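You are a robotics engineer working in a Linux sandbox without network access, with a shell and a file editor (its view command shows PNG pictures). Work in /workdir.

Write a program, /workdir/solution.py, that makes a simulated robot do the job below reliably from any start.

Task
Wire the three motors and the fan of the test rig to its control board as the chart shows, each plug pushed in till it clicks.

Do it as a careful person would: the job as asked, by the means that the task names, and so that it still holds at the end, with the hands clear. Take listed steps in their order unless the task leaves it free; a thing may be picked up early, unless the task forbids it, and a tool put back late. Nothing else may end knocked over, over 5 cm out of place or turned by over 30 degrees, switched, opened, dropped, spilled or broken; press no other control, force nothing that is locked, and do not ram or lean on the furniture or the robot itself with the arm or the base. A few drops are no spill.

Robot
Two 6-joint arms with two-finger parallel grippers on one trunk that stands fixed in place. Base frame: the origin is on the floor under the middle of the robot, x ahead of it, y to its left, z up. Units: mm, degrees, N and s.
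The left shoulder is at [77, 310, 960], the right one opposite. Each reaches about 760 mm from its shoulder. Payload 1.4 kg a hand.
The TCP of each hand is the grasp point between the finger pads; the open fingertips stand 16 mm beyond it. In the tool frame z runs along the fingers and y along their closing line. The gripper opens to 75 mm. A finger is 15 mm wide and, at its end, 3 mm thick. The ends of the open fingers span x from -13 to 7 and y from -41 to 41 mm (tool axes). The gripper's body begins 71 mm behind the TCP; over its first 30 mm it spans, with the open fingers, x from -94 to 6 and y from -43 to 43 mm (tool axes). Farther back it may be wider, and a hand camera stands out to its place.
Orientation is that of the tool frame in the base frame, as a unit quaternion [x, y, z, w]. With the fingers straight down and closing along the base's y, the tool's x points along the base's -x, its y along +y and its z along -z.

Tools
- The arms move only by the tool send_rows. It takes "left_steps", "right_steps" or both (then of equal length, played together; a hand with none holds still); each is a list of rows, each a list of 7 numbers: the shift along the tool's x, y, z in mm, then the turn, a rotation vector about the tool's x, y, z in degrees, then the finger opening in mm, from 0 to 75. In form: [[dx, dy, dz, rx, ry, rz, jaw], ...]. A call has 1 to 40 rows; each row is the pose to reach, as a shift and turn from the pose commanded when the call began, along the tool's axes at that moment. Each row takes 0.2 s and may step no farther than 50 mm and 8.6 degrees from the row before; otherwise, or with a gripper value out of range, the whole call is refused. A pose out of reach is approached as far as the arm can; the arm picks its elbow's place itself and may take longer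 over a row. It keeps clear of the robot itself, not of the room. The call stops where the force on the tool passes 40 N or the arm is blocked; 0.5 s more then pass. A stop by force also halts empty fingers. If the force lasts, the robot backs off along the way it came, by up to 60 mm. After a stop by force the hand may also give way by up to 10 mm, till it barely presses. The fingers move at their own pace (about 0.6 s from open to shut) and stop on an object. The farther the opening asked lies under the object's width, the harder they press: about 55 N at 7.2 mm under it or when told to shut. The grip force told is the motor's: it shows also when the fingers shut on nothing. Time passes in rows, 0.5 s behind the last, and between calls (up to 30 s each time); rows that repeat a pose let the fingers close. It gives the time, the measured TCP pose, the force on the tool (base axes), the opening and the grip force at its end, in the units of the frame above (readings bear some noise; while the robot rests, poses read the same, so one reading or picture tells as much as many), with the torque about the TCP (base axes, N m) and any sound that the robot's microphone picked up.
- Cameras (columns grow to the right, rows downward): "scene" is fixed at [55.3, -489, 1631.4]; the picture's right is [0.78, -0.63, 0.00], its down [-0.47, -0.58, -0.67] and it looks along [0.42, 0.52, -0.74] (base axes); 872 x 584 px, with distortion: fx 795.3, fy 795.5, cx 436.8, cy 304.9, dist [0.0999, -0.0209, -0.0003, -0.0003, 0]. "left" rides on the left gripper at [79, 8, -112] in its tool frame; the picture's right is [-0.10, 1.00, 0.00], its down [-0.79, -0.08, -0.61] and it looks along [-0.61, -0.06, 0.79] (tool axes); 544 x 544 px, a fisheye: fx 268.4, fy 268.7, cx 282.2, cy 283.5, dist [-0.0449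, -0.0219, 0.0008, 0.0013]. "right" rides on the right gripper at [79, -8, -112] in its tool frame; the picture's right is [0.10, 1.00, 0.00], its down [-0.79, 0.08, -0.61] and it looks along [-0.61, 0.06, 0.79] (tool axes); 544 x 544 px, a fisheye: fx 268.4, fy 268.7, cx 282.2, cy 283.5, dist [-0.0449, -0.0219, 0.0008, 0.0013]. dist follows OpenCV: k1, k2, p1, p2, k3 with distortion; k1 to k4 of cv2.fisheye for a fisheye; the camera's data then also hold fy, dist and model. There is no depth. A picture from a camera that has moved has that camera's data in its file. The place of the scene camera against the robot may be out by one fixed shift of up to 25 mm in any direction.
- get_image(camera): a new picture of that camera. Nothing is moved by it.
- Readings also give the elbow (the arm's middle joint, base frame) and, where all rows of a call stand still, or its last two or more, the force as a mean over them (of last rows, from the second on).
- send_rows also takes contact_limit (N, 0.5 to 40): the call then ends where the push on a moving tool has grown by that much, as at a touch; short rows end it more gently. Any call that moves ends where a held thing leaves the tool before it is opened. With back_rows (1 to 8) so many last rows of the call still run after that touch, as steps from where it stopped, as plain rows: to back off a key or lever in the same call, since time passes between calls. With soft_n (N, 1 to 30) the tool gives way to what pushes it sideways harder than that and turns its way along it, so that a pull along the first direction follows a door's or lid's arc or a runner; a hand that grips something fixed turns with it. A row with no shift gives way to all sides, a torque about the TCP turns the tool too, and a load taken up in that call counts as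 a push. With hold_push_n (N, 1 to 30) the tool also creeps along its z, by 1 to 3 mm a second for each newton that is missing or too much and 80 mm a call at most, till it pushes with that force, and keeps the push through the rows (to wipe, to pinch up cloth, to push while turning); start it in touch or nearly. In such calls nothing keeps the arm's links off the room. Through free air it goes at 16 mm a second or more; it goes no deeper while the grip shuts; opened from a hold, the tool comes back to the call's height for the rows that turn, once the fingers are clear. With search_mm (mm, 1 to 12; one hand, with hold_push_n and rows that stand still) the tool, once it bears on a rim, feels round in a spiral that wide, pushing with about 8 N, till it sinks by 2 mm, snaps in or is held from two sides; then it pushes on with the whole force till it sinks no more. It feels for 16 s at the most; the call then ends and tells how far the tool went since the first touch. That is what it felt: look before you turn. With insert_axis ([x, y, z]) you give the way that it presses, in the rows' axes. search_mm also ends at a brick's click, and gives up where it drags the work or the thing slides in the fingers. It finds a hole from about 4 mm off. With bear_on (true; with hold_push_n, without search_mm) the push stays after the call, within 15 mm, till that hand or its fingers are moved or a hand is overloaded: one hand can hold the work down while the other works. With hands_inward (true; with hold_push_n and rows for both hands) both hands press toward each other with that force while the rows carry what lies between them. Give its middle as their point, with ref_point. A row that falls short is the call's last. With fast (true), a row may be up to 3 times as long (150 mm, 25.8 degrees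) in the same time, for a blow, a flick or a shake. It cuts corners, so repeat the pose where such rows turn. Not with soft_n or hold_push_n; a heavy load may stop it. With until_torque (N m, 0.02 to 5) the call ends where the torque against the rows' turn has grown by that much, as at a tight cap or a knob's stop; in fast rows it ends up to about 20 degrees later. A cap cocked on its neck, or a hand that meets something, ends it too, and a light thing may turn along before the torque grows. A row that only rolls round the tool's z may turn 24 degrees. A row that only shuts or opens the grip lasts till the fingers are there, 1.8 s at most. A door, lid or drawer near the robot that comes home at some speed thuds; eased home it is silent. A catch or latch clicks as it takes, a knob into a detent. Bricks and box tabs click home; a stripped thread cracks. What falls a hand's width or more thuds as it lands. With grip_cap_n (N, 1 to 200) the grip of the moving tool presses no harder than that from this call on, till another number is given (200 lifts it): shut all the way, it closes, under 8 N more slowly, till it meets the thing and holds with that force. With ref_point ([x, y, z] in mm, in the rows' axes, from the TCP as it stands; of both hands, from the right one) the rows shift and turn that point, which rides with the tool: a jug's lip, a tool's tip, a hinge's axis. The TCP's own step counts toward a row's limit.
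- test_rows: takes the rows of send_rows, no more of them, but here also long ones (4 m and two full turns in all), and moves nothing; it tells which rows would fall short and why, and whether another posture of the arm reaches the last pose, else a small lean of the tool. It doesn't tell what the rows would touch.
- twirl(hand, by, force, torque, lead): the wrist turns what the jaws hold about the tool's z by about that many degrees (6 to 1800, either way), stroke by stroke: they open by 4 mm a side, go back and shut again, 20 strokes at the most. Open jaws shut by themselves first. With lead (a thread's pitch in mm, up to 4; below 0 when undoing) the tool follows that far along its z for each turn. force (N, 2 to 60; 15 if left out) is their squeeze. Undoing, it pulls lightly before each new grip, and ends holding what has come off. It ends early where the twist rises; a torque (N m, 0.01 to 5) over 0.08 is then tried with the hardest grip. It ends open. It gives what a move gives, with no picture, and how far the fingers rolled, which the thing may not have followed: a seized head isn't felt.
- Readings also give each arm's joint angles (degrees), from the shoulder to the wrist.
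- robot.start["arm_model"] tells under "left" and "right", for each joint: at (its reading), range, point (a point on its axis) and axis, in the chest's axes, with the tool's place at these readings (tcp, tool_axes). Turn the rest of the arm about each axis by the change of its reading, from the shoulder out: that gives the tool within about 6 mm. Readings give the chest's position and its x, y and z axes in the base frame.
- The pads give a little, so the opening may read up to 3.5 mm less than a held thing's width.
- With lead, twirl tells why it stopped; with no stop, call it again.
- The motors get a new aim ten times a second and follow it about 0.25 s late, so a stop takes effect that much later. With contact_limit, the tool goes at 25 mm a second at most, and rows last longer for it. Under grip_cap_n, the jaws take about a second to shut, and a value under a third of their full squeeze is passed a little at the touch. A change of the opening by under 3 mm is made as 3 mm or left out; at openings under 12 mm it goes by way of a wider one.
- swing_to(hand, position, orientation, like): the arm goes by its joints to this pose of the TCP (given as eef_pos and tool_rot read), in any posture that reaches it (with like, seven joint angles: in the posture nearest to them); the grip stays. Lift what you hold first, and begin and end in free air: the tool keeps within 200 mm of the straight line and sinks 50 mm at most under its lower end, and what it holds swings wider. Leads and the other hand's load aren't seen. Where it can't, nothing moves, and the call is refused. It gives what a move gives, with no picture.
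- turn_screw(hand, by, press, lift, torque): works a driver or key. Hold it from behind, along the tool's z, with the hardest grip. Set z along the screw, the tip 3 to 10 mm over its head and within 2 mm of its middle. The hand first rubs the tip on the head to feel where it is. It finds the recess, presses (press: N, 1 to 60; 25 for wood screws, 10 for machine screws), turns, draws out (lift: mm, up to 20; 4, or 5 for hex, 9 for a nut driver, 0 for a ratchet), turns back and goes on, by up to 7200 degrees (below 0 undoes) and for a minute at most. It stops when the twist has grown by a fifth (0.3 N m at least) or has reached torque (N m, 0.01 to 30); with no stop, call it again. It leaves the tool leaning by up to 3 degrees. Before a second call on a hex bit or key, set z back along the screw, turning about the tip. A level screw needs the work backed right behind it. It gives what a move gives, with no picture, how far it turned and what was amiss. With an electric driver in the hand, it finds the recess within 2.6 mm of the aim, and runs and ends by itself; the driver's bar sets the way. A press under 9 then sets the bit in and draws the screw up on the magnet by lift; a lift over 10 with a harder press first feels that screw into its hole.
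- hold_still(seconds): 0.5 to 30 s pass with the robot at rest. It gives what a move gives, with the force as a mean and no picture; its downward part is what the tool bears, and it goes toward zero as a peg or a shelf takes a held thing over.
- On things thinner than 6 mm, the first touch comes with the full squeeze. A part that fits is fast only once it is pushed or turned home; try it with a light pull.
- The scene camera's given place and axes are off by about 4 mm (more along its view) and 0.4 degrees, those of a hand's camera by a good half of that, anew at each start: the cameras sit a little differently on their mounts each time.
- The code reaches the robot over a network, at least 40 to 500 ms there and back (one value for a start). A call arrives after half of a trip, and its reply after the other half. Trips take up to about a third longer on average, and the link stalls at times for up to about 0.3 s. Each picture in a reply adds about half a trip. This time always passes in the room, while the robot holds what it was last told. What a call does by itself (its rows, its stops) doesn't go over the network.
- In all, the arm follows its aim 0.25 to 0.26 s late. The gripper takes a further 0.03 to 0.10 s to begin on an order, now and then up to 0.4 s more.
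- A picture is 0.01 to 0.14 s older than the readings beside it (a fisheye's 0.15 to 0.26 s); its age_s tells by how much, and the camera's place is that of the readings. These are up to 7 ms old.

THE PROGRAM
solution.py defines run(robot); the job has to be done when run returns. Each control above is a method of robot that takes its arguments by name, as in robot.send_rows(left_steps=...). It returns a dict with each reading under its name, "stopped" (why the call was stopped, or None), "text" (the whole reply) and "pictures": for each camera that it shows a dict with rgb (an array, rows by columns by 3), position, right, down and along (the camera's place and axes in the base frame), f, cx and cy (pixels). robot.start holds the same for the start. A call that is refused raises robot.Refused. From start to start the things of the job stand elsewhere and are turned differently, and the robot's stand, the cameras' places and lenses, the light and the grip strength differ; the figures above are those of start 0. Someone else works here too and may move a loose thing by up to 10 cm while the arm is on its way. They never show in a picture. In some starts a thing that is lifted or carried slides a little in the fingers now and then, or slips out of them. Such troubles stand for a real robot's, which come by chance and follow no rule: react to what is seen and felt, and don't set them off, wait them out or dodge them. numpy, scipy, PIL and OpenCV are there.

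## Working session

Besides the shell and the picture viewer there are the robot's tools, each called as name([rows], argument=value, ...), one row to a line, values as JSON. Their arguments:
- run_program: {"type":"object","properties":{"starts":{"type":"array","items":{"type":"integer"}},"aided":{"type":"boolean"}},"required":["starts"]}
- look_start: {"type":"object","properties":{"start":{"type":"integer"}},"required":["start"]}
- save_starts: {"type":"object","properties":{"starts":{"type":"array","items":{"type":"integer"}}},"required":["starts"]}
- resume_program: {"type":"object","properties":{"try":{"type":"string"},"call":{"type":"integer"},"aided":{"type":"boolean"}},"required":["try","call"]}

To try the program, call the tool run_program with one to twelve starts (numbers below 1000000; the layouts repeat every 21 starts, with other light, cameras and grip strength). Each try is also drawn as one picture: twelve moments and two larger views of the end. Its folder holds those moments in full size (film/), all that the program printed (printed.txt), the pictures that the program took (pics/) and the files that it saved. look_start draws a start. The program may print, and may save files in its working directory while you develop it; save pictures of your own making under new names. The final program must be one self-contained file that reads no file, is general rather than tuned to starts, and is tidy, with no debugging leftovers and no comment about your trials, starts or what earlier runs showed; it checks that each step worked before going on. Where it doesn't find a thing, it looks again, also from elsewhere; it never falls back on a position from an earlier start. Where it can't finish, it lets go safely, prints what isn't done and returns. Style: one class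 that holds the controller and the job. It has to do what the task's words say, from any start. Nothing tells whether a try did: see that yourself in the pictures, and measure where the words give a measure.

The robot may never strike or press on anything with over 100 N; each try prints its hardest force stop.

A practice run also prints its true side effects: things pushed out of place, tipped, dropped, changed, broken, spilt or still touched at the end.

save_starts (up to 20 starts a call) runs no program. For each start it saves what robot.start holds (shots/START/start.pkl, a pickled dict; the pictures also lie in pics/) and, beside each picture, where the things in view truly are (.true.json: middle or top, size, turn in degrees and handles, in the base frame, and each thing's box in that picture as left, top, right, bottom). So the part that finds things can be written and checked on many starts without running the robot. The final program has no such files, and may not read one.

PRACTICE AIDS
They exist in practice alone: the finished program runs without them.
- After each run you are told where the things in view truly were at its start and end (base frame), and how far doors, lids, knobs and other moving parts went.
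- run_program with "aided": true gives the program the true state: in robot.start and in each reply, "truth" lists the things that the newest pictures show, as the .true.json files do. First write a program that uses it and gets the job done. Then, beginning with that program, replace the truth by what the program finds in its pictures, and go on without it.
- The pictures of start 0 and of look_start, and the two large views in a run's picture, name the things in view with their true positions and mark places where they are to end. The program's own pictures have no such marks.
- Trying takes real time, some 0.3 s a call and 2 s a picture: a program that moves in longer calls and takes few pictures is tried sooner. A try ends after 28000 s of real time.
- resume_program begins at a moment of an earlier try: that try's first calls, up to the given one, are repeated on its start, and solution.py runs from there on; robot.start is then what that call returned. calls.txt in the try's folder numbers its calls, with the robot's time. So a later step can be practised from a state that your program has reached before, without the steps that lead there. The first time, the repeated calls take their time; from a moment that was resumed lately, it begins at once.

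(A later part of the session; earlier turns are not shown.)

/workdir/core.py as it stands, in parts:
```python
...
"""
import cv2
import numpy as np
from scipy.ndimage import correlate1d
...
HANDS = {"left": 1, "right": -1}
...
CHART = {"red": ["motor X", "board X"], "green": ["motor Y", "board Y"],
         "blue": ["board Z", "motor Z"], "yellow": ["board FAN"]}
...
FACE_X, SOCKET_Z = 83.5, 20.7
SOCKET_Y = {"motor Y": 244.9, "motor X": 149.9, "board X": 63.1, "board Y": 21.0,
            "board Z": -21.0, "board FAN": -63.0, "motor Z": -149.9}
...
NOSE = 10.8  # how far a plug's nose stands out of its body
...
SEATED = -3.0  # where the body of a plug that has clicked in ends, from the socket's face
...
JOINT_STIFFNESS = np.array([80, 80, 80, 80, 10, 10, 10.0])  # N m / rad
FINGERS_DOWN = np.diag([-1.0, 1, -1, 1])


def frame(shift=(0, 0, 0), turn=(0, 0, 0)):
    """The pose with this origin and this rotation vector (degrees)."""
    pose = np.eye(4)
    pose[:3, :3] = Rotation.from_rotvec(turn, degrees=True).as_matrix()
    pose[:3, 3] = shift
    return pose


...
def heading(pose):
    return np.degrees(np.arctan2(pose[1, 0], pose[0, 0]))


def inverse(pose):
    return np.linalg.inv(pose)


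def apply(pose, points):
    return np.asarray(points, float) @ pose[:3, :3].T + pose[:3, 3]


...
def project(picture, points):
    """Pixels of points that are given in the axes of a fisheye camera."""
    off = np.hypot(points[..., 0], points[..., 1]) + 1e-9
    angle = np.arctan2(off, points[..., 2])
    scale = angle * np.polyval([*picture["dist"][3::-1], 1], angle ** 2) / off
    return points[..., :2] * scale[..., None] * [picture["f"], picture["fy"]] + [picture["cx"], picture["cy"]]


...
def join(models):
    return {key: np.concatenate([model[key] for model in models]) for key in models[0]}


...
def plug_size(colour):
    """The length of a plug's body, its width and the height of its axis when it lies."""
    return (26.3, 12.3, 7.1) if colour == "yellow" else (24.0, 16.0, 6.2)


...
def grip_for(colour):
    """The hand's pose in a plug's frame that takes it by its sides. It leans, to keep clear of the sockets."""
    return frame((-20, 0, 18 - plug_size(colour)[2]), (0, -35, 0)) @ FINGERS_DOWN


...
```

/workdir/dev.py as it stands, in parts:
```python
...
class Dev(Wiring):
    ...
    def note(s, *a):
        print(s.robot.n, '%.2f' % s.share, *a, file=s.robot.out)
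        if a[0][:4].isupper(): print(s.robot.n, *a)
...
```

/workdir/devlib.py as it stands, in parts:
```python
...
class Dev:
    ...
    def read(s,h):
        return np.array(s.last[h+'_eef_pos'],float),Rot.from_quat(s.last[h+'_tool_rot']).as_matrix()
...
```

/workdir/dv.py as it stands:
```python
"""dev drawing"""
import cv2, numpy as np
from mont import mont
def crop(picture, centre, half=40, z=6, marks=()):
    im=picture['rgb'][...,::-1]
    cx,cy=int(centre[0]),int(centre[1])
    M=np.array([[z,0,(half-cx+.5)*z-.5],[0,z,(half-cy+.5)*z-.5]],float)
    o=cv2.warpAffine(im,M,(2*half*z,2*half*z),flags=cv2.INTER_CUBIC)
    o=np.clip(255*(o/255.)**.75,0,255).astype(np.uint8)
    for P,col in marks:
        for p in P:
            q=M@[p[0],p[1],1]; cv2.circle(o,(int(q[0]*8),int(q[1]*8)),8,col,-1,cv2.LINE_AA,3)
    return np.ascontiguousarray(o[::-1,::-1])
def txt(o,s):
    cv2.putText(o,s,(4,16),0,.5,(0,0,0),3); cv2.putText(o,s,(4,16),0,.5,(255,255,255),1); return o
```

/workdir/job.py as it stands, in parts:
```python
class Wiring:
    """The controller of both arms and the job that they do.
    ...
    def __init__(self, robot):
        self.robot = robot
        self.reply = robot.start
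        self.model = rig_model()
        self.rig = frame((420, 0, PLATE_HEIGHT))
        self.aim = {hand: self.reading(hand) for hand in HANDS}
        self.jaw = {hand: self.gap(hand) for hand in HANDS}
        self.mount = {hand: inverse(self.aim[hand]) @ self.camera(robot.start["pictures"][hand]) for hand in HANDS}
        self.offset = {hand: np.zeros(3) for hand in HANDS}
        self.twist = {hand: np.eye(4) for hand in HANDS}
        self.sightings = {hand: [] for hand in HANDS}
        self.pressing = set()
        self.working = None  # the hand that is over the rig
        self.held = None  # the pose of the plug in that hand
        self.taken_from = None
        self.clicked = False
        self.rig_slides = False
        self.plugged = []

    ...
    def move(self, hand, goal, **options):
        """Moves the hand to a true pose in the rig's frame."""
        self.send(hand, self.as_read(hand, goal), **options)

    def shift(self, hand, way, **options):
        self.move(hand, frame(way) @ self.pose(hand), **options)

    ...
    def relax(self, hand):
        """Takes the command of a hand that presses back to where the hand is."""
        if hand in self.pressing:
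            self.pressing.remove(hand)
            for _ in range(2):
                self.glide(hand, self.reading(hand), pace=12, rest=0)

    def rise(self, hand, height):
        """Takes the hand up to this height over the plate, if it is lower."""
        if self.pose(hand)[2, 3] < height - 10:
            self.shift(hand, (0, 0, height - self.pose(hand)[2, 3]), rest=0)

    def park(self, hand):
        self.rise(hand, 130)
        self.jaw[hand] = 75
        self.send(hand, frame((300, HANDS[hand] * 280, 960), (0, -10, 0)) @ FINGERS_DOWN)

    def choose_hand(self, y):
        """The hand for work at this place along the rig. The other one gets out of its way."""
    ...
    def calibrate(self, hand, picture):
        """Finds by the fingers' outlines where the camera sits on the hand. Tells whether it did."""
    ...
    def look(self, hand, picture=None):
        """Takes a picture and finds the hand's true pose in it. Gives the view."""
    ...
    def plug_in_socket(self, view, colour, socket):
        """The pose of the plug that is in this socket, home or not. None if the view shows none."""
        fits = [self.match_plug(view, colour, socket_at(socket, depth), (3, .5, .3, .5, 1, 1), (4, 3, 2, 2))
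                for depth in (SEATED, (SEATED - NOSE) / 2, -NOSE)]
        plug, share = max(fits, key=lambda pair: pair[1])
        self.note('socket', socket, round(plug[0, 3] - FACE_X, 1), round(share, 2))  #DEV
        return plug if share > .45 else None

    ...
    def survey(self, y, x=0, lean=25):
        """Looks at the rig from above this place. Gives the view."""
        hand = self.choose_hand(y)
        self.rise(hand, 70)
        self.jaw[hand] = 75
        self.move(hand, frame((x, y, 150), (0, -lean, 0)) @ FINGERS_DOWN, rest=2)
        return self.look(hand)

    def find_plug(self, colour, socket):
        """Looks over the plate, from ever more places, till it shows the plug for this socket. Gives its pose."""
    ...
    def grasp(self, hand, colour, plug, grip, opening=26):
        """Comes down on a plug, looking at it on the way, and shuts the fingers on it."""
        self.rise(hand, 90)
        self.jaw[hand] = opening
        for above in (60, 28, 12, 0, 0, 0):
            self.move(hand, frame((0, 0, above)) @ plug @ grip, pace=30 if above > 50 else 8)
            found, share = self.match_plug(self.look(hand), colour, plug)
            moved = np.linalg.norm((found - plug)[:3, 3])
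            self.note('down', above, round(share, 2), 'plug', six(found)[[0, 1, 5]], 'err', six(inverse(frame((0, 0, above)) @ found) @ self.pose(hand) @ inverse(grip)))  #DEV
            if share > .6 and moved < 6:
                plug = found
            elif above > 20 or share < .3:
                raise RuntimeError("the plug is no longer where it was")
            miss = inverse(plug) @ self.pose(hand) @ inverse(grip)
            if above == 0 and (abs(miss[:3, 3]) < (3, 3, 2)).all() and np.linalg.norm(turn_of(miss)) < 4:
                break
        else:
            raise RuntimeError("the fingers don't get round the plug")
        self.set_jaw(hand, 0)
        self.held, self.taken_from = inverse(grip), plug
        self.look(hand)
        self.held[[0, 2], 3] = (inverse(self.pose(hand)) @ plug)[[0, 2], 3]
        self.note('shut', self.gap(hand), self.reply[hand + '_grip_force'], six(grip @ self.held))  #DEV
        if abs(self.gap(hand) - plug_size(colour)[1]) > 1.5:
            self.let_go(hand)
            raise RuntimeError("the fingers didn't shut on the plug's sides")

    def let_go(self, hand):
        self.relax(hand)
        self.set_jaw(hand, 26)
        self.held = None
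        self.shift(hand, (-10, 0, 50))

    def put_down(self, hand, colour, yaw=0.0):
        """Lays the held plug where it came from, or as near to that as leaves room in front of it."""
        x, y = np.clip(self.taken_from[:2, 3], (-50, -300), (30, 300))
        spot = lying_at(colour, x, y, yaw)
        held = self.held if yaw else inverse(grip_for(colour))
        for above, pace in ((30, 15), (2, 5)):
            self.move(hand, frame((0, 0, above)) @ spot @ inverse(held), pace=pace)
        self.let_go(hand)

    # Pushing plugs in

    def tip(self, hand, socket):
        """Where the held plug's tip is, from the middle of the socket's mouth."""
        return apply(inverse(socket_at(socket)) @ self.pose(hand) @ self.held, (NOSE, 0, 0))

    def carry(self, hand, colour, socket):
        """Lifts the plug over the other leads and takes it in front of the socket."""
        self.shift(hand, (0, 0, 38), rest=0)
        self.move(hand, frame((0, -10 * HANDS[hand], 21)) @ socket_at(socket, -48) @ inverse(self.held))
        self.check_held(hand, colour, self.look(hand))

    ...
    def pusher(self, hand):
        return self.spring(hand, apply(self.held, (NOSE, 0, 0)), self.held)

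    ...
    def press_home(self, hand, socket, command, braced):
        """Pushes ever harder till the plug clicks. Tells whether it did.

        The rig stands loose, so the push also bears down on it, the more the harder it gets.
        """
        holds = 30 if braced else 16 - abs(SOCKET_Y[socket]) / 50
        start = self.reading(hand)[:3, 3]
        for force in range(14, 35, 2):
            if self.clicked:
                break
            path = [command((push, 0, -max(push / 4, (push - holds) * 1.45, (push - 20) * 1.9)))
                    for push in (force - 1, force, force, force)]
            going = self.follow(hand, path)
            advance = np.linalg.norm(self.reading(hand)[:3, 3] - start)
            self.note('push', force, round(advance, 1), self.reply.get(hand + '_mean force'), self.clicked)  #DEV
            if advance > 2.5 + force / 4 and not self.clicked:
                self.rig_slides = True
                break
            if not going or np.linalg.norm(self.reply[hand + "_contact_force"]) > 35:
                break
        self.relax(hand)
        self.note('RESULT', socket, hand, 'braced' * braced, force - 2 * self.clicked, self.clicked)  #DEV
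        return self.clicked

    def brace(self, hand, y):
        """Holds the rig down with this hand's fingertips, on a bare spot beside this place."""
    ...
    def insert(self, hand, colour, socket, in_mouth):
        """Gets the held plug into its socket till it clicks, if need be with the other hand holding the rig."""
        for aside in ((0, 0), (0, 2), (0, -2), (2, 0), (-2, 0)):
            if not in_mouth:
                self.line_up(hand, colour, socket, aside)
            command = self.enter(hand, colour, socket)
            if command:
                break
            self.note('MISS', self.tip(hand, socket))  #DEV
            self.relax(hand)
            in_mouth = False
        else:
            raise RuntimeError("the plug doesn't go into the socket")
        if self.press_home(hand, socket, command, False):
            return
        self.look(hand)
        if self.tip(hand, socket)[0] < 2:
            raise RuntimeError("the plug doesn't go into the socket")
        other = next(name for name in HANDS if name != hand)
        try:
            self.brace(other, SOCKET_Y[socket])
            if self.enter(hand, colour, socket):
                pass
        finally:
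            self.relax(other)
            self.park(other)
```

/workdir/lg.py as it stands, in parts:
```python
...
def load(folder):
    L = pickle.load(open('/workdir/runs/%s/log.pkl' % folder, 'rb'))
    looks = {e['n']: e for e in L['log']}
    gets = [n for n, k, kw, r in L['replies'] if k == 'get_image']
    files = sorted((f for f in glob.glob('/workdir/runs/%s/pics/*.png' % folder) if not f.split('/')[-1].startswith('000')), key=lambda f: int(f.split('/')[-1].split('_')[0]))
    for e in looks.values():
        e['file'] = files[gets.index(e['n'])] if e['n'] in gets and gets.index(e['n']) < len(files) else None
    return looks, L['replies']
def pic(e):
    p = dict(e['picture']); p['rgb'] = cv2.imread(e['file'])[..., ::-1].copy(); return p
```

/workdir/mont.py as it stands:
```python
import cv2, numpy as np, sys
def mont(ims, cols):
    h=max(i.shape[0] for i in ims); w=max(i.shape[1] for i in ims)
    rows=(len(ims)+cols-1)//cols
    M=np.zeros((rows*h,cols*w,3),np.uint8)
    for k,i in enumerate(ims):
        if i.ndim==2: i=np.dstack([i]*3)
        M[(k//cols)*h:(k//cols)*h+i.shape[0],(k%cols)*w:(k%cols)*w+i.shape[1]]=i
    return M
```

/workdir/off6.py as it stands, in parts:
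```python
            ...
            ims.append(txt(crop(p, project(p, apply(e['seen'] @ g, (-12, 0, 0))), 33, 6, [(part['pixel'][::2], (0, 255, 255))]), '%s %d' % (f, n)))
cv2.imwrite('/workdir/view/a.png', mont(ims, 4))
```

```bash
cd /workdir && cat dev.py && cat lg.py && cat job_v1.py | sed -n '/def insert/,$p'
```

```text
# ---- development wrapper ----
import pickle as _pk, sys as _sys
np.set_printoptions(suppress=True, linewidth=200, precision=1)
def six(p): return np.r_[p[:3, 3], turn_of(p)]
class Spy:
    def __init__(s, robot):
        s.r = robot; s.start = robot.start; s.Refused = robot.Refused; s.n = 0; s.replies = []; s.out = open('trace.txt', 'w')
    def __getattr__(s, k):
        f = getattr(s.r, k)
        def g(*a, **kw):
            rep = f(*a, **kw); s.n += 1
            s.replies.append((s.n, k, kw, {a: b for a, b in rep.items() if a not in ('pictures', 'truth')}))
            if rep.get('stopped') or rep.get('heard'): print(s.n, '!!', k, rep.get('stopped'), rep.get('heard'), file=s.out)
            if rep.get('stopped'): print(s.n, '!!', rep.get('stopped')[:90])
            return rep
        return g
class Dev(Wiring):
    LOG = []; colour = None; share = 0
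    def look(s, hand, picture=None):
        picture = picture or s.picture(hand)
        v = Wiring.look(s, hand, picture)
        s.LOG.append(dict(n=s.robot.n, tag='', picture={k: x for k, x in picture.items() if k != 'rgb'}, seen=v and v['seen'], held=s.held, mount=s.mount[hand], gap=s.gap(hand), hand=hand, colour=s.colour, share=s.share, aim=s.aim[hand], plugged=list(s.plugged), guess=s.pose(hand)))
        if v is None: s.note('LOST rig')
        return v
    def note(s, *a):
        print(s.robot.n, '%.2f' % s.share, *a, file=s.robot.out)
        if a[0][:4].isupper(): print(s.robot.n, *a)
def run(robot):
    robot = Spy(robot); w = Dev(robot)
    try: w.run()
    finally:
        robot.out.close(); _pk.dump(dict(log=w.LOG, replies=robot.replies), open('log.pkl', 'wb'))
import pickle, numpy as np, cv2, glob
exec(open('/workdir/core.py').read())
from dv import crop, txt
from mont import mont
np.set_printoptions(suppress=True, linewidth=200, precision=1)
def six(p): return np.r_[p[:3, 3], turn_of(p)]
def load(folder):
    L = pickle.load(open('/workdir/runs/%s/log.pkl' % folder, 'rb'))
    looks = {e['n']: e for e in L['log']}
    gets = [n for n, k, kw, r in L['replies'] if k == 'get_image']
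    files = sorted((f for f in glob.glob('/workdir/runs/%s/pics/*.png' % folder) if not f.split('/')[-1].startswith('000')), key=lambda f: int(f.split('/')[-1].split('_')[0]))
    for e in looks.values():
        e['file'] = files[gets.index(e['n'])] if e['n'] in gets and gets.index(e['n']) < len(files) else None
    return looks, L['replies']
def pic(e):
    p = dict(e['picture']); p['rgb'] = cv2.imread(e['file'])[..., ::-1].copy(); return p
    def insert(self, hand, colour, socket):
        other = next(name for name in HANDS if name != hand)
        self.move(hand, frame((0, 0, 38)) @ self.pose(hand), rest=0)
        self.move(hand, frame((0, -10 * HANDS[hand], 22)) @ socket_at(socket, -48) @ inverse(self.held))
        self.look(hand)
        self.line_up(hand, colour, socket, self.held)
        angles, base = np.array(self.reply[hand + "_joint angles"]), self.aim[hand]
        self.clicked = False

        def pushing(newtons, phase=None):
            side = (0, 0) if phase is None else min(2.5, newtons / 2) * np.array([np.cos(phase), np.sin(phase)])
            return base @ self.strain(hand, angles, apply(self.held, (NOSE, 0, 0)), self.held[:3, :3] @ (newtons, *side))

        def ramp(start, end):
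            path = [pushing(start + (end - start) * k / 6, k * np.pi / 3) for k in range(1, 7)]
            ok = self.follow(hand, path + [pushing(end)])
            view = self.look(hand)  #DEV
            self.match_held(hand, colour, view["picture"])  #DEV
            self.note('push', end, self.tip(hand, socket), six(self.pose(hand) @ self.held)[3:], 'held', self.hstate[[0, 2, 4]], self.reply[hand + '_contact_force'], self.reply[other + '_contact_force'], self.reply[hand + '_eef_pos'], self.reply.get('heard'))  #DEV
            return ok

        ramp(0, 4)
        ramp(4, 6)
        way_back = self.brace(other, SOCKET_Y[socket])
        force = 6
        while force < 27 and not self.clicked and ramp(force, force + 2):
            force += 2
        if not self.reply["stopped"]:
            self.follow(hand, [pushing(newtons) for newtons in range(force - 2, -1, -2)])
        self.send(hand, self.reading(hand))
        if np.linalg.norm((self.aim[other] - self.reading(other))[:3, 3]) > 20:
            self.follow(other, way_back)
        self.rise(other, 120)
        self.park(other)
        self.look(hand)  #DEV
        self.note('RESULT', socket, hand, force, self.clicked, self.tip(hand, socket), self.reply[hand + '_contact_force'])  #DEV
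        return self.clicked

    def let_go(self, hand):
        self.set_jaw(hand, 26)
        self.held = None
        self.move(hand, frame((-10, 0, 50)) @ self.pose(hand))

    def run(self):
        for hand in HANDS:
            self.park(hand)
        for hand in HANDS:
            picture = self.picture(hand)
            self.calibrate(hand, picture)
            self.look(hand, picture)
        for colour, sockets in CHART.items():
            for socket in sockets:
                self.colour = colour  #DEV
                plug = self.find_plug(colour, socket)
                if plug is None:
                    print('no plug', socket)
                    continue
                hand = self.choose_hand((plug[1, 3] + SOCKET_Y[socket]) / 2)
                if self.pick_up(hand, colour, plug):
                    self.insert(hand, colour, socket)
                self.plugged.append(socket)
                self.let_go(hand)
        self.rise(self.working, 130)
        self.park(self.working)


def run(robot):
    Wiring(robot).run()
```

```bash
cd /workdir && python - <<'EOF'
import re
c = open('core.py').read()
c = c.replace('FINGERS_DOWN = np.diag([-1.0, 1, -1, 1])\n', 'FINGERS_DOWN = np.diag([-1.0, 1, -1, 1])\nFINGERTIP = np.array([5.0, 0, 16])\n')
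open('core.py', 'w').write(c)
j = open('job.py').read()
j = j.replace("""        self.taken_from = None
""", """        self.grip = None  # how that hand was meant to hold it
        self.taken_from = None
""")
j = j.replace("self.held, self.taken_from = inverse(grip), plug", "self.held, self.grip, self.taken_from = inverse(grip), grip, plug")
j = j.replace("""        held = self.held if yaw else inverse(grip_for(colour))
        for above, pace in ((30, 15), (2, 5)):
            self.move(hand, frame((0, 0, above)) @ spot @ inverse(held), pace=pace)
        self.let_go(hand)
""", """        for above, pace in ((30, 15), (2, 5)):
            self.move(hand, frame((0, 0, above)) @ spot @ self.grip, pace=pace)
        self.let_go(hand)

    def turn_round(self, hand, colour, plug):
        \"\"\"Takes a plug that points away from the sockets from straight above, and lays it down turned toward them.\"\"\"
        yaw = heading(plug)
        grip = frame((-12, 0, 18 - plug_size(colour)[2]), (0, 0, 180 * (abs(yaw) > 120))) @ FINGERS_DOWN
        self.grasp(hand, colour, plug, grip)
        self.shift(hand, (0, 0, 30), rest=0)
        self.put_down(hand, colour, yaw - np.clip(yaw, -75, 75))
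""")
i = j.index("        if self.press_home(hand, socket, command, False):")
j = j[:i] + '''        if self.clicked or not self.rig_slides:
            self.press_home(hand, socket, command, False)
        self.relax(hand)
        if not self.is_home(hand, socket):
            other = next(name for name in HANDS if name != hand)
            try:
                self.brace(other, SOCKET_Y[socket])
                self.press_home(hand, socket, self.pusher(hand), True)
                self.relax(hand)
            finally:
                self.relax(other)
                self.park(other)
            if not self.is_home(hand, socket):
                raise RuntimeError("the plug doesn't click")

    def is_home(self, hand, socket):
        """Whether the held plug has clicked in or is as deep as that takes it. It has to be in the socket's mouth."""
        self.look(hand)
        tip = self.tip(hand, socket)
        self.note('TIP', tip, self.clicked)  #DEV
        if tip[0] < 0 or np.hypot(*tip[1:]) > 4.5:
            raise RuntimeError("the plug isn't in the socket")
        return self.clicked or tip[0] > NOSE + SEATED - 1

    # The job

    def connect(self, colour, socket):
        """Finds the plug for this socket, pushes it in and lets go of it."""
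        plug = self.find_plug(colour, socket)
        while abs(heading(plug)) > 60:
            self.turn_round(self.choose_hand(plug[1, 3]), colour, plug)
            plug = self.find_plug(colour, socket)
        in_mouth = plug[2, 3] > SOCKET_Z / 1.5
        hand = self.choose_hand((plug[1, 3] + SOCKET_Y[socket]) / 2)
        self.grasp(hand, colour, plug, grip_for(colour))
        if not in_mouth:
            self.carry(hand, colour, socket)
        self.insert(hand, colour, socket, in_mouth)
        self.let_go(hand)
        if self.plug_in_socket(self.look(hand), colour, socket) is None:
            self.note('UNSEEN')  #DEV
        self.plugged.append(socket)

    def recover(self, colour, socket):
        """Frees the working hand. A plug stays in its socket if it is deep in it, else it is laid down."""
        hand = self.working
        self.relax(hand)
        if self.held is not None:
            depth = self.tip(hand, socket)[0]
            if depth > 5.5:
                self.let_go(hand)
            else:
                self.shift(hand, (min(0, -25 - depth), 0, 0), pace=4)
                self.put_down(hand, colour)
        self.rise(hand, 90)

    def wire(self, colour, socket):
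        for _ in range(6):
            try:
                self.colour = colour  #DEV
                return self.connect(colour, socket)
            except (RuntimeError, self.robot.Refused) as trouble:
                print(f"{socket}: {trouble}")
                self.note('TROUBLE', socket, trouble)  #DEV
                self.recover(colour, socket)

    def inspect(self):
        """Looks at the sockets that were done, and strikes off those that show no plug."""
        unseen = {socket: colour for colour, sockets in CHART.items() for socket in sockets if socket in self.plugged}
        for y in (200, 40, -100, -150, -40, 20, 150, 245):
            near = [socket for socket in unseen if abs(SOCKET_Y[socket] - y) < 65]
            if near:
                try:
                    view = self.survey(y, 20)
                except RuntimeError:
                    continue
                for socket in near:
                    if self.plug_in_socket(view, unseen[socket], socket) is not None:
                        del unseen[socket]
        self.plugged = [socket for socket in self.plugged if socket not in unseen]

    def run(self):
        for hand in HANDS:
            self.park(hand)
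        for hand in HANDS:
            picture = self.picture(hand)
            self.calibrate(hand, picture)
            with suppress(RuntimeError):
                self.look(hand, picture)
        for _ in range(2):
            for colour, sockets in CHART.items():
                for socket in sockets:
                    if socket not in self.plugged:
                        self.wire(colour, socket)
            self.inspect()
            if len(self.plugged) == len(SOCKET_Y):
                break
        else:
            print("Not plugged in:", ", ".join(socket for socket in SOCKET_Y if socket not in self.plugged))
        self.park(self.working)


def run(robot):
    Wiring(robot).run()
'''
j = j.replace('''        """Pushes ever harder till the plug clicks. Tells whether it did.
''', '''        """Pushes ever harder till the plug clicks.
''')
j = j.replace('''        self.relax(hand)
        self.note('RESULT', socket, hand, 'braced' * braced, force - 2 * self.clicked, self.clicked)  #DEV
        return self.clicked
''', '''        self.note('RESULT', socket, hand, 'braced' * braced, force - 2 * self.clicked, self.clicked)  #DEV
''')
open('job.py', 'w').write(j)
c = open('core.py').read()
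c = c.replace('import cv2\n', 'from contextlib import suppress\n\nimport cv2\n', 1)
open('core.py', 'w').write(c)
d = open('dev.py').read()
d = d.replace("""        v = Wiring.look(s, hand, picture)
""", """        try: v = Wiring.look(s, hand, picture)
        except RuntimeError: v = None
""").replace("""        if v is None: s.note('LOST rig')
""", """        if v is None:
            s.note('LOST rig'); raise RuntimeError("the rig isn't in sight")
""")
open('dev.py', 'w').write(d)
EOF
cat core.py job.py dev.py > solution.py && python -m pyflakes solution.py 2>/dev/null; python -c "import solution"
```

```text
(no output)
```

run_program(starts=[3])

```text
start 3: the program ran to its end; ended at 543 s after 491 calls; force stops 0; side effects: none; picture: runs/018_start3/film.png
truly, at the start (base frame, mm): green lead middle [301.0, 95.0, 757.0]; green plug middle [397.0, 145.0, 760.0], turned -90.0 degrees; green plug middle [397.0, 45.0, 760.0], turned -90.0 degrees; red lead middle [301.0, -60.0, 757.0]; red plug middle [397.0, -10.0, 760.0], turned -90.0 degrees; red plug middle [397.0, -110.0, 760.0], turned -90.0 degrees; blue lead middle [301.0, -215.0, 757.0]; blue plug middle [397.0, -165.0, 760.0], turned -90.0 degrees; blue plug middle [397.0, -265.0, 760.0], turned -90.0 degrees; fan lead middle [339.0, -400.0, 756.0]; yellow plug middle [398.0, -340.0, 761.0], turned -90.0 degrees; test rig middle [385.0, -140.0, 782.0], turned -90.0 degrees; wiring chart middle [650.0, -175.0, 873.0], turned -89.0 degrees
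truly, at the end (base frame, mm): green lead middle [377.0, -7.0, 769.0]; green plug middle [458.0, 104.0, 776.0], turned -88.0 degrees; green plug middle [458.0, -119.0, 776.0], turned -92.0 degrees; red lead middle [361.0, -33.0, 764.0]; red plug middle [458.0, 10.0, 776.0], turned -91.0 degrees; red plug middle [458.0, -77.0, 776.0], turned -90.0 degrees; blue lead middle [363.0, -226.0, 764.0]; blue plug middle [457.0, -161.0, 776.0], turned -89.0 degrees; blue plug middle [458.0, -290.0, 776.0], turned -90.0 degrees; fan lead middle [369.0, -313.0, 759.0]; yellow plug middle [453.0, -203.0, 775.0], turned -90.0 degrees; test rig middle [385.0, -140.0, 782.0], turned -90.0 degrees; wiring chart middle [650.0, -175.0, 873.0], turned -89.0 degrees
35 RESULT motor X right  22 True
38 TIP [ 8.6  0.1 -0. ] True
56 SLID
board X: the plug sits askew in the fingers
56 TROUBLE board X the plug sits askew in the fingers
77 SLID
board X: the plug sits askew in the fingers
77 TROUBLE board X the plug sits askew in the fingers
98 SLID
board X: the plug sits askew in the fingers
98 TROUBLE board X the plug sits askew in the fingers
119 SLID
board X: the plug sits askew in the fingers
119 TROUBLE board X the plug sits askew in the fingers
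153 RESULT board X right  16 True
156 TIP [ 7.4 -0.1 -0. ] True
189 RESULT motor Y left  18 True
192 TIP [7.  0.  0.3] True
214 SLID
board Y: the plug sits askew in the fingers
214 TROUBLE board Y the plug sits askew in the fingers
235 SLID
board Y: the plug sits askew in the fingers
235 TROUBLE board Y the plug sits askew in the fingers
256 SLID
board Y: the plug sits askew in the fingers
256 TROUBLE board Y the plug sits askew in the fingers
277 SLID
board Y: the plug sits askew in the fingers
277 TROUBLE board Y the plug sits askew in the fingers
313 RESULT board Y right  20 True
316 TIP [ 8.  -0.  -0.1] True
334 SLID
board Z: the plug sits askew in the fingers
334 TROUBLE board Z the plug sits askew in the fingers
355 SLID
board Z: the plug sits askew in the fingers
355 TROUBLE board Z the plug sits askew in the fingers
393 RESULT board Z right  24 True
396 TIP [ 7.4 -0.  -0.2] True
430 RESULT motor Z right  22 True
433 TIP [ 7.6 -0.4  0.2] True
455 SLID
473 RESULT board FAN right  34 False
476 TIP [ 7.1  0.4 -3.3] False
```

```bash
cd /workdir && cat runs/018_start3/trace.txt | cut -c1-170 | sed -n '1,75p'; echo ...; tail -60 runs/018_start3/trace.txt | cut -c1-170
```

```text
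3 0.00 calib left [2.9 0.2 0.3 0.1 0.2 0.2] 0.97
4 0.83 calib right [ 0.2 -3.  -0.3  0.1  0.   0. ] 0.84
6 0.96 socket motor X -10.4 0.19
6 0.96 blob red 477 [21.3 30.  -0.3] 0.69
6 0.96 blob red 460 [ 21.3 130.5   0.2] 0.94
8 0.91 down 60 0.99 plug [ 21.2 130.1   0.1] err [-0.6 -1.4  0.6  0.4  0.1  0.2]
10 0.87 down 28 0.95 plug [ 21.2 129.9   0.3] err [ 0.7 -0.1 -0.7 -0.  -0.   0.1]
12 0.88 down 12 1.0 plug [ 21.4 130.1   0.8] err [-1.2 -1.5 -0.1 -0.3  0.4 -0.7]
14 0.83 down 0 0.95 plug [ 21.5 130.1   0.5] err [ 1.4  1.3  1.2 -0.1 -0.2  0.1]
16 0.87 shut 15.9 51.7 [-1.5  0.  -0.9  0.   0.   0. ]
19 0.92 held 15.9 [-0.  -0.1 -0.1] 0.72 [-0.7 -9.1 21.9] 0.8
21 0.90 held 15.9 [-0. -0.  0.] 0.75 [-0.1  1.5 -4. ] 0.74
21 0.90 near 26 [-1.6  1.3  0.3] [-0.2 -0.   0.1] [-0.4, -1.3, 0.2]
23 0.91 held 15.9 [-0.  -0.   0.1] 0.84 [-0.3  0.5 -1. ] 0.82
23 0.91 near 16 [-0.5  1.3 -0.4] [-0.1 -0.2  0.2] [0.4, -0.8, -0.3]
25 0.91 held 15.9 [-0.   0.2  0.1] 0.73 [-0.1  0.9 -2.3] 0.76
25 0.91 near 8 [-0.7  0.6  0.1] [ 0.  -0.2  0.2] [0.1, -1.1, -0.6]
27 0.92 near 3 [ 0.1 -0.3 -0.2] [-0.  -0.3  0.3] [-0.4, -0.3, 0.2]
30 0.92 enter [ 3.1  0.2 -0.1] [ 0.3 -0.8 -0. ] [-10.2, 0.5, 3.6]
31 0.92 push 14 1.8 [-10.79, 1.95, 1.61] False
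32 0.92 push 16 2.2 [-14.65, 0.77, 4.02] False
33 0.92 push 18 2.4 [-15.25, 0.58, 5.71] False
34 0.92 push 20 5.4 [-16.18, 0.63, 6.62] False
35 !! send_rows None snap
35 0.92 push 22 7.0 [-18.69, 0.15, 9.39] True
35 0.92 RESULT motor X right  22 True
38 0.89 TIP [ 8.6  0.1 -0. ] True
41 0.86 socket motor X -2.3 0.79
43 0.97 socket board X -3.0 0.0
43 0.97 blob red 457 [ 23.1  27.8 -14.8] 0.94
45 0.96 down 60 0.94 plug [ 22.9  28.  -15. ] err [ 1.5 -0.7  5.7  0.9  0.2  0.4]
47 0.89 down 28 1.0 plug [ 22.9  28.  -14.2] err [ 2.1 -2.4 -0.6  0.   0.3 -1.4]
49 0.88 down 12 1.0 plug [ 23.2  27.6 -14.9] err [-0.  -0.5  0.3 -0.2  0.   0.5]
51 0.81 down 0 0.96 plug [ 22.6  27.9 -14.6] err [-0.8 -0.6 -0.9 -0.4  0.1 -0.1]
53 0.81 shut 16.2 52.2 [0.5 0.  0.8 0.  0.  0. ]
56 0.88 held 15.9 [-0.  -0.2 -0.1] 0.64 [-0.7 -8.7 20.6] 0.91
56 0.88 SLID
56 0.88 TROUBLE board X the plug sits askew in the fingers
64 0.97 socket board X -3.0 0.0
64 0.97 blob red 465 [ 28.8  25.  -17.5] 0.94
66 0.96 down 60 0.94 plug [ 28.5  25.1 -17.7] err [-1.4  2.6 -0.9  0.2  0.7  0.5]
68 0.90 down 28 0.97 plug [ 28.4  24.9 -17.6] err [ 0.5 -0.9  0.4  0.1 -0.2 -0.3]
70 0.87 down 12 0.96 plug [ 28.4  24.7 -17.1] err [ 0.5 -1.   0.5 -0.2  0.2 -0.8]
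72 0.84 down 0 0.99 plug [ 28.5  24.4 -17.5] err [-0.1 -1.4  0.3 -0.1  0.2  0.2]
74 0.85 shut 15.9 52.0 [-0.1  0.   0.   0.   0.   0. ]
77 0.89 held 15.9 [-0.  -0.1 -0.4] 0.56 [-0.8 -9.2 21.5] 0.74
77 0.89 SLID
77 0.89 TROUBLE board X the plug sits askew in the fingers
85 0.97 socket board X -10.8 0.01
85 0.97 blob red 460 [ 33.1  20.3 -18.4] 0.94
87 0.96 down 60 0.9 plug [ 33.   20.4 -18.2] err [-2.4  3.9  0.1  0.4  0.6  0.3]
89 0.90 down 28 0.99 plug [ 32.6  20.3 -18.6] err [ 0.  -2.3  0.2  0.1 -0.1 -0. ]
91 0.86 down 12 0.96 plug [ 32.6  20.  -18.8] err [ 1.  -1.4  0.  -0.2  0.2 -0.1]
93 0.84 down 0 0.98 plug [ 32.8  20.2 -17.7] err [ 0.6 -1.   0.8 -0.3  0.3 -1.1]
95 0.86 shut 15.9 51.8 [-0.7  0.   0.3  0.   0.   0. ]
98 0.89 held 15.9 [-0.  -0.1 -0. ] 0.61 [-0.7 -8.8 21.1] 0.76
98 0.89 SLID
98 0.89 TROUBLE board X the plug sits askew in the fingers
106 0.96 socket board X -3.0 0.0
106 0.96 blob red 476 [ 34.8  17.5 -20.5] 0.95
108 0.95 down 60 0.94 plug [ 34.8  18.  -18.8] err [-0.5  3.6  0.2  0.3  0.6 -1.4]
110 0.90 down 28 0.93 plug [ 34.7  17.9 -19.1] err [-0.8 -1.1 -0.3  0.1  0.2 -0.5]
112 0.87 down 12 1.0 plug [ 34.4  17.6 -19. ] err [ 1.2 -0.5  0.8 -0.1 -0.2 -0.2]
114 0.86 down 0 0.98 plug [ 34.8  17.3 -19.4] err [ 0.4 -0.6  0.2  0.  -0.1  0.6]
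116 0.86 shut 15.9 52.4 [-0.  0. -0.  0.  0.  0.]
119 0.92 held 15.9 [-0.  -0.  -0.5] 0.51 [-0.8 -9.  20.8] 0.69
119 0.92 SLID
119 0.92 TROUBLE board X the plug sits askew in the fingers
127 0.96 socket board X -2.9 0.0
127 0.96 blob red 468 [ 34.1  13.2 -20.8] 0.94
129 0.94 down 60 0.95 plug [ 34.   13.5 -20.1] err [-1.5  3.1 -1.8 -0.2  0.8 -0.4]
131 0.92 down 28 1.0 plug [ 33.8  13.6 -19.9] err [-0.2  0.4  0.9  0.5 -0.2 -0.7]
133 0.87 down 12 0.96 plug [ 33.7  13.4 -19.6] err [ 1.3  0.2 -0.6 -0.1  0.1 -0.4]
135 0.86 down 0 0.97 plug [ 33.6  13.1 -20.5] err [ 0.4 -1.5  0.2 -0.2 -0.   0.9]
137 0.86 shut 16.2 51.9 [-1.   0.  -0.1  0.   0.   0. ]
...
407 0.82 down 12 0.98 plug [  21.7 -125.8   -7. ] err [ 1.   0.3  0.  -0.1  0.  -0.5]
409 0.77 down 0 1.0 plug [  22.2 -126.    -7.3] err [ 0.3  0.9  0.6 -0.  -0.2  0.5]
411 0.83 shut 15.9 51.7 [ 0.5  0.  -0.2  0.   0.   0. ]
414 0.83 held 15.9 [-0.  -0.2  0.4] 0.8 [-0.7 -8.9 21.4] 0.85
416 0.80 held 15.9 [-0.  -0.1  0.4] 0.78 [-0.6 -9.  21.7] 0.88
416 0.80 near 26 [-0.6 -0.3 -1.5] [-0.  -0.1  0.2] [0.1, 0.6, -0.7]
418 0.83 held 15.9 [-0.  -0.2  0.1] 0.74 [-0.6 -9.  21.1] 0.83
418 0.83 near 16 [ 1.1 -0.6  0.8] [ 0.1 -0.3 -0.1] [-0.3, 0.6, 0.7]
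420 0.82 held 15.9 [-0.  -0.1 -0. ] 0.74 [-0.6 -8.9 21.1] 0.72
420 0.82 near 8 [ 0.2 -1.   0.2] [ 0.1 -0.4 -0.1] [0.3, -0.6, -0.2]
422 0.83 near 3 [-0.5  0.1 -0.1] [ 0.1 -0.3 -0.1] [-0.5, -0.1, 0.9]
425 0.84 enter [ 2.6 -0.3  0.1] [ 0.2 -0.7 -0.1] [-8.8, 0.9, 3.3]
426 0.84 push 14 1.0 [-10.97, 0.55, 0.88] False
427 0.84 push 16 2.1 [-14.98, -0.09, 2.45] False
428 0.84 push 18 2.5 [-14.21, 0.42, 4.32] False
429 0.84 push 20 2.7 [-17.46, -0.04, 7.8] False
430 !! send_rows None snap
430 0.84 push 22 6.4 [-16.39, 0.46, 7.79] True
430 0.84 RESULT motor Z right  22 True
433 0.84 TIP [ 7.6 -0.4  0.2] True
436 0.78 socket motor Z -2.5 0.6
438 0.92 socket board FAN -3.0 0.0
438 0.92 blob yellow 382 [  21.6 -199.6    0.2] 0.89
440 0.87 down 60 0.9 plug [  21.3 -199.7   -0.3] err [ 2.9 -0.1  6.7 -0.5 -0.7 -0.1]
442 0.76 down 28 0.93 plug [  21.3 -199.4    0. ] err [ 1.1  0.3 -0.2 -0.4 -0.4 -0.1]
444 0.75 down 12 0.94 plug [  21.1 -199.8   -0.1] err [-1.1  0.4 -1.6  0.4  0.   0.4]
446 0.78 down 0 0.98 plug [  21.1 -199.7    0.1] err [ 0.7 -0.9  1.2 -0.1  0.1 -0.3]
448 0.76 shut 12.2 52.4 [-0.5  0.  -1.4  0.   0.   0. ]
451 0.86 held 12.2 [-0.   0.3 -0.1] 0.55 [-0.1  1.1 -2.8] 0.7
453 0.78 held 12.2 [-0.   0.5  0.2] 0.6 [-0.1  1.2 -2.5] 0.7
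453 0.78 near 26 [ 0.4  0.7 -0.8] [ 0.1  0.2 -0.1] [0.0, -0.1, -0.2]
455 0.81 held 12.2 [-0.   0.5  0.4] 0.61 [-0.1  1.1 -2.4] 0.77
455 0.81 SLID
455 0.81 near 16 [-1.3 -1.3 -0.3] [-0.2 -2.4  0. ] [-0.5, -0.2, 0.7]
457 0.82 held 12.2 [-0.   0.3  0.1] 0.72 [-0.1  0.3 -0.5] 0.73
457 0.82 near 8 [0.9 0.  1.1] [-0.1 -2.8  0. ] [-0.1, -0.7, 0.7]
459 0.81 near 3 [ 0.2 -0.6 -0.7] [-0.2 -2.6 -0. ] [-0.6, -0.4, -1.3]
462 0.81 enter [2.9 0.4 1.1] [ 0.  -3.5  0.2] [-9.3, 1.4, -0.5]
463 0.81 push 14 1.2 [-11.99, 0.39, 1.26] False
464 0.81 push 16 2.0 [-12.53, 0.98, -0.18] False
465 0.81 push 18 2.6 [-14.03, 0.86, -0.13] False
466 0.81 push 20 2.7 [-16.81, 0.93, 2.64] False
467 0.81 push 22 2.8 [-18.66, 0.94, 4.27] False
468 0.81 push 24 3.1 [-21.02, 1.02, 6.68] False
469 0.81 push 26 3.6 [-21.67, 1.17, 8.2] False
470 0.81 push 28 4.4 [-22.24, 1.24, 10.0] False
471 0.81 push 30 7.5 [-21.71, 1.11, 11.1] False
472 0.81 push 32 7.9 [-25.01, 1.11, 14.19] False
473 0.81 push 34 8.1 [-27.04, 1.33, 15.59] False
473 0.81 RESULT board FAN right  34 False
476 0.80 TIP [ 7.1  0.4 -3.3] False
479 0.85 socket board FAN -8.2 0.53
483 0.90 socket motor X -2.1 0.8
483 0.90 socket motor Y -2.0 0.85
486 0.95 socket board X -3.6 0.7
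486 0.95 socket board Y -4.4 0.41
486 0.95 socket board Z -5.8 0.52
488 0.87 socket motor Z -1.9 0.89
488 0.87 socket board FAN -7.1 0.47
490 0.94 socket board Y -3.8 0.55
```

View /workdir/runs/018_start3/film.png

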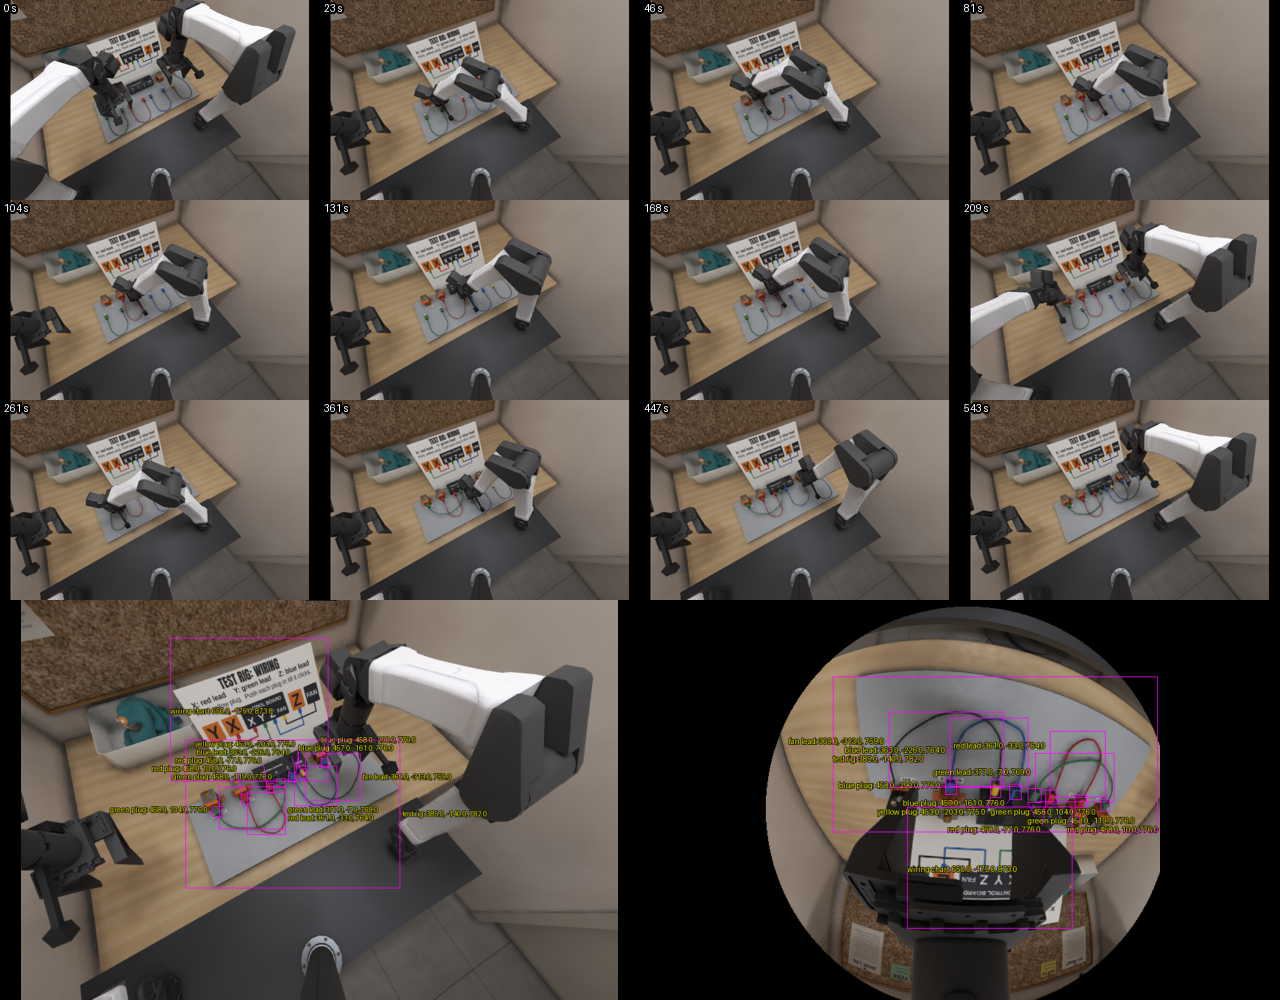

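```bash
cd /workdir && cat dv.py mont.py && cat > v1.py <<'EOF'
from lg import *
import sys
looks, replies = load('018_start3')
ims = []
for n in (53, 56, 77, 414, 448, 451, 459, 462, 476):
    e = looks[n]; p = pic(e)
    c = project(p, apply(inverse(e['mount']) @ e['held'], (-8, 0, 0)))
    x0, y0 = int(c[0]) - 50, int(c[1]) - 50
    im = cv2.resize(p['rgb'][y0:y0 + 100, x0:x0 + 100], None, fx=4, fy=4, interpolation=cv2.INTER_CUBIC)
    im = np.clip(im * 1.3, 0, 255).astype(np.uint8)
    im = cv2.rotate(im, cv2.ROTATE_180)
    cv2.putText(im, str(n), (5, 20), 0, .6, (255, 255, 255), 2)
    ims.append(im)
cv2.imwrite('view/a.png', np.vstack([np.hstack(ims[i:i + 3]) for i in (0, 3, 6)])[..., ::-1])
EOF
python v1.py
```

```text
"""dev drawing"""
import cv2, numpy as np
from mont import mont
def crop(picture, centre, half=40, z=6, marks=()):
    im=picture['rgb'][...,::-1]
    cx,cy=int(centre[0]),int(centre[1])
    M=np.array([[z,0,(half-cx+.5)*z-.5],[0,z,(half-cy+.5)*z-.5]],float)
    o=cv2.warpAffine(im,M,(2*half*z,2*half*z),flags=cv2.INTER_CUBIC)
    o=np.clip(255*(o/255.)**.75,0,255).astype(np.uint8)
    for P,col in marks:
        for p in P:
            q=M@[p[0],p[1],1]; cv2.circle(o,(int(q[0]*8),int(q[1]*8)),8,col,-1,cv2.LINE_AA,3)
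    return np.ascontiguousarray(o[::-1,::-1])
def txt(o,s):
    cv2.putText(o,s,(4,16),0,.5,(0,0,0),3); cv2.putText(o,s,(4,16),0,.5,(255,255,255),1); return o
import cv2, numpy as np, sys
def mont(ims, cols):
    h=max(i.shape[0] for i in ims); w=max(i.shape[1] for i in ims)
    rows=(len(ims)+cols-1)//cols
    M=np.zeros((rows*h,cols*w,3),np.uint8)
    for k,i in enumerate(ims):
        if i.ndim==2: i=np.dstack([i]*3)
        M[(k//cols)*h:(k//cols)*h+i.shape[0],(k%cols)*w:(k%cols)*w+i.shape[1]]=i
    return M
```

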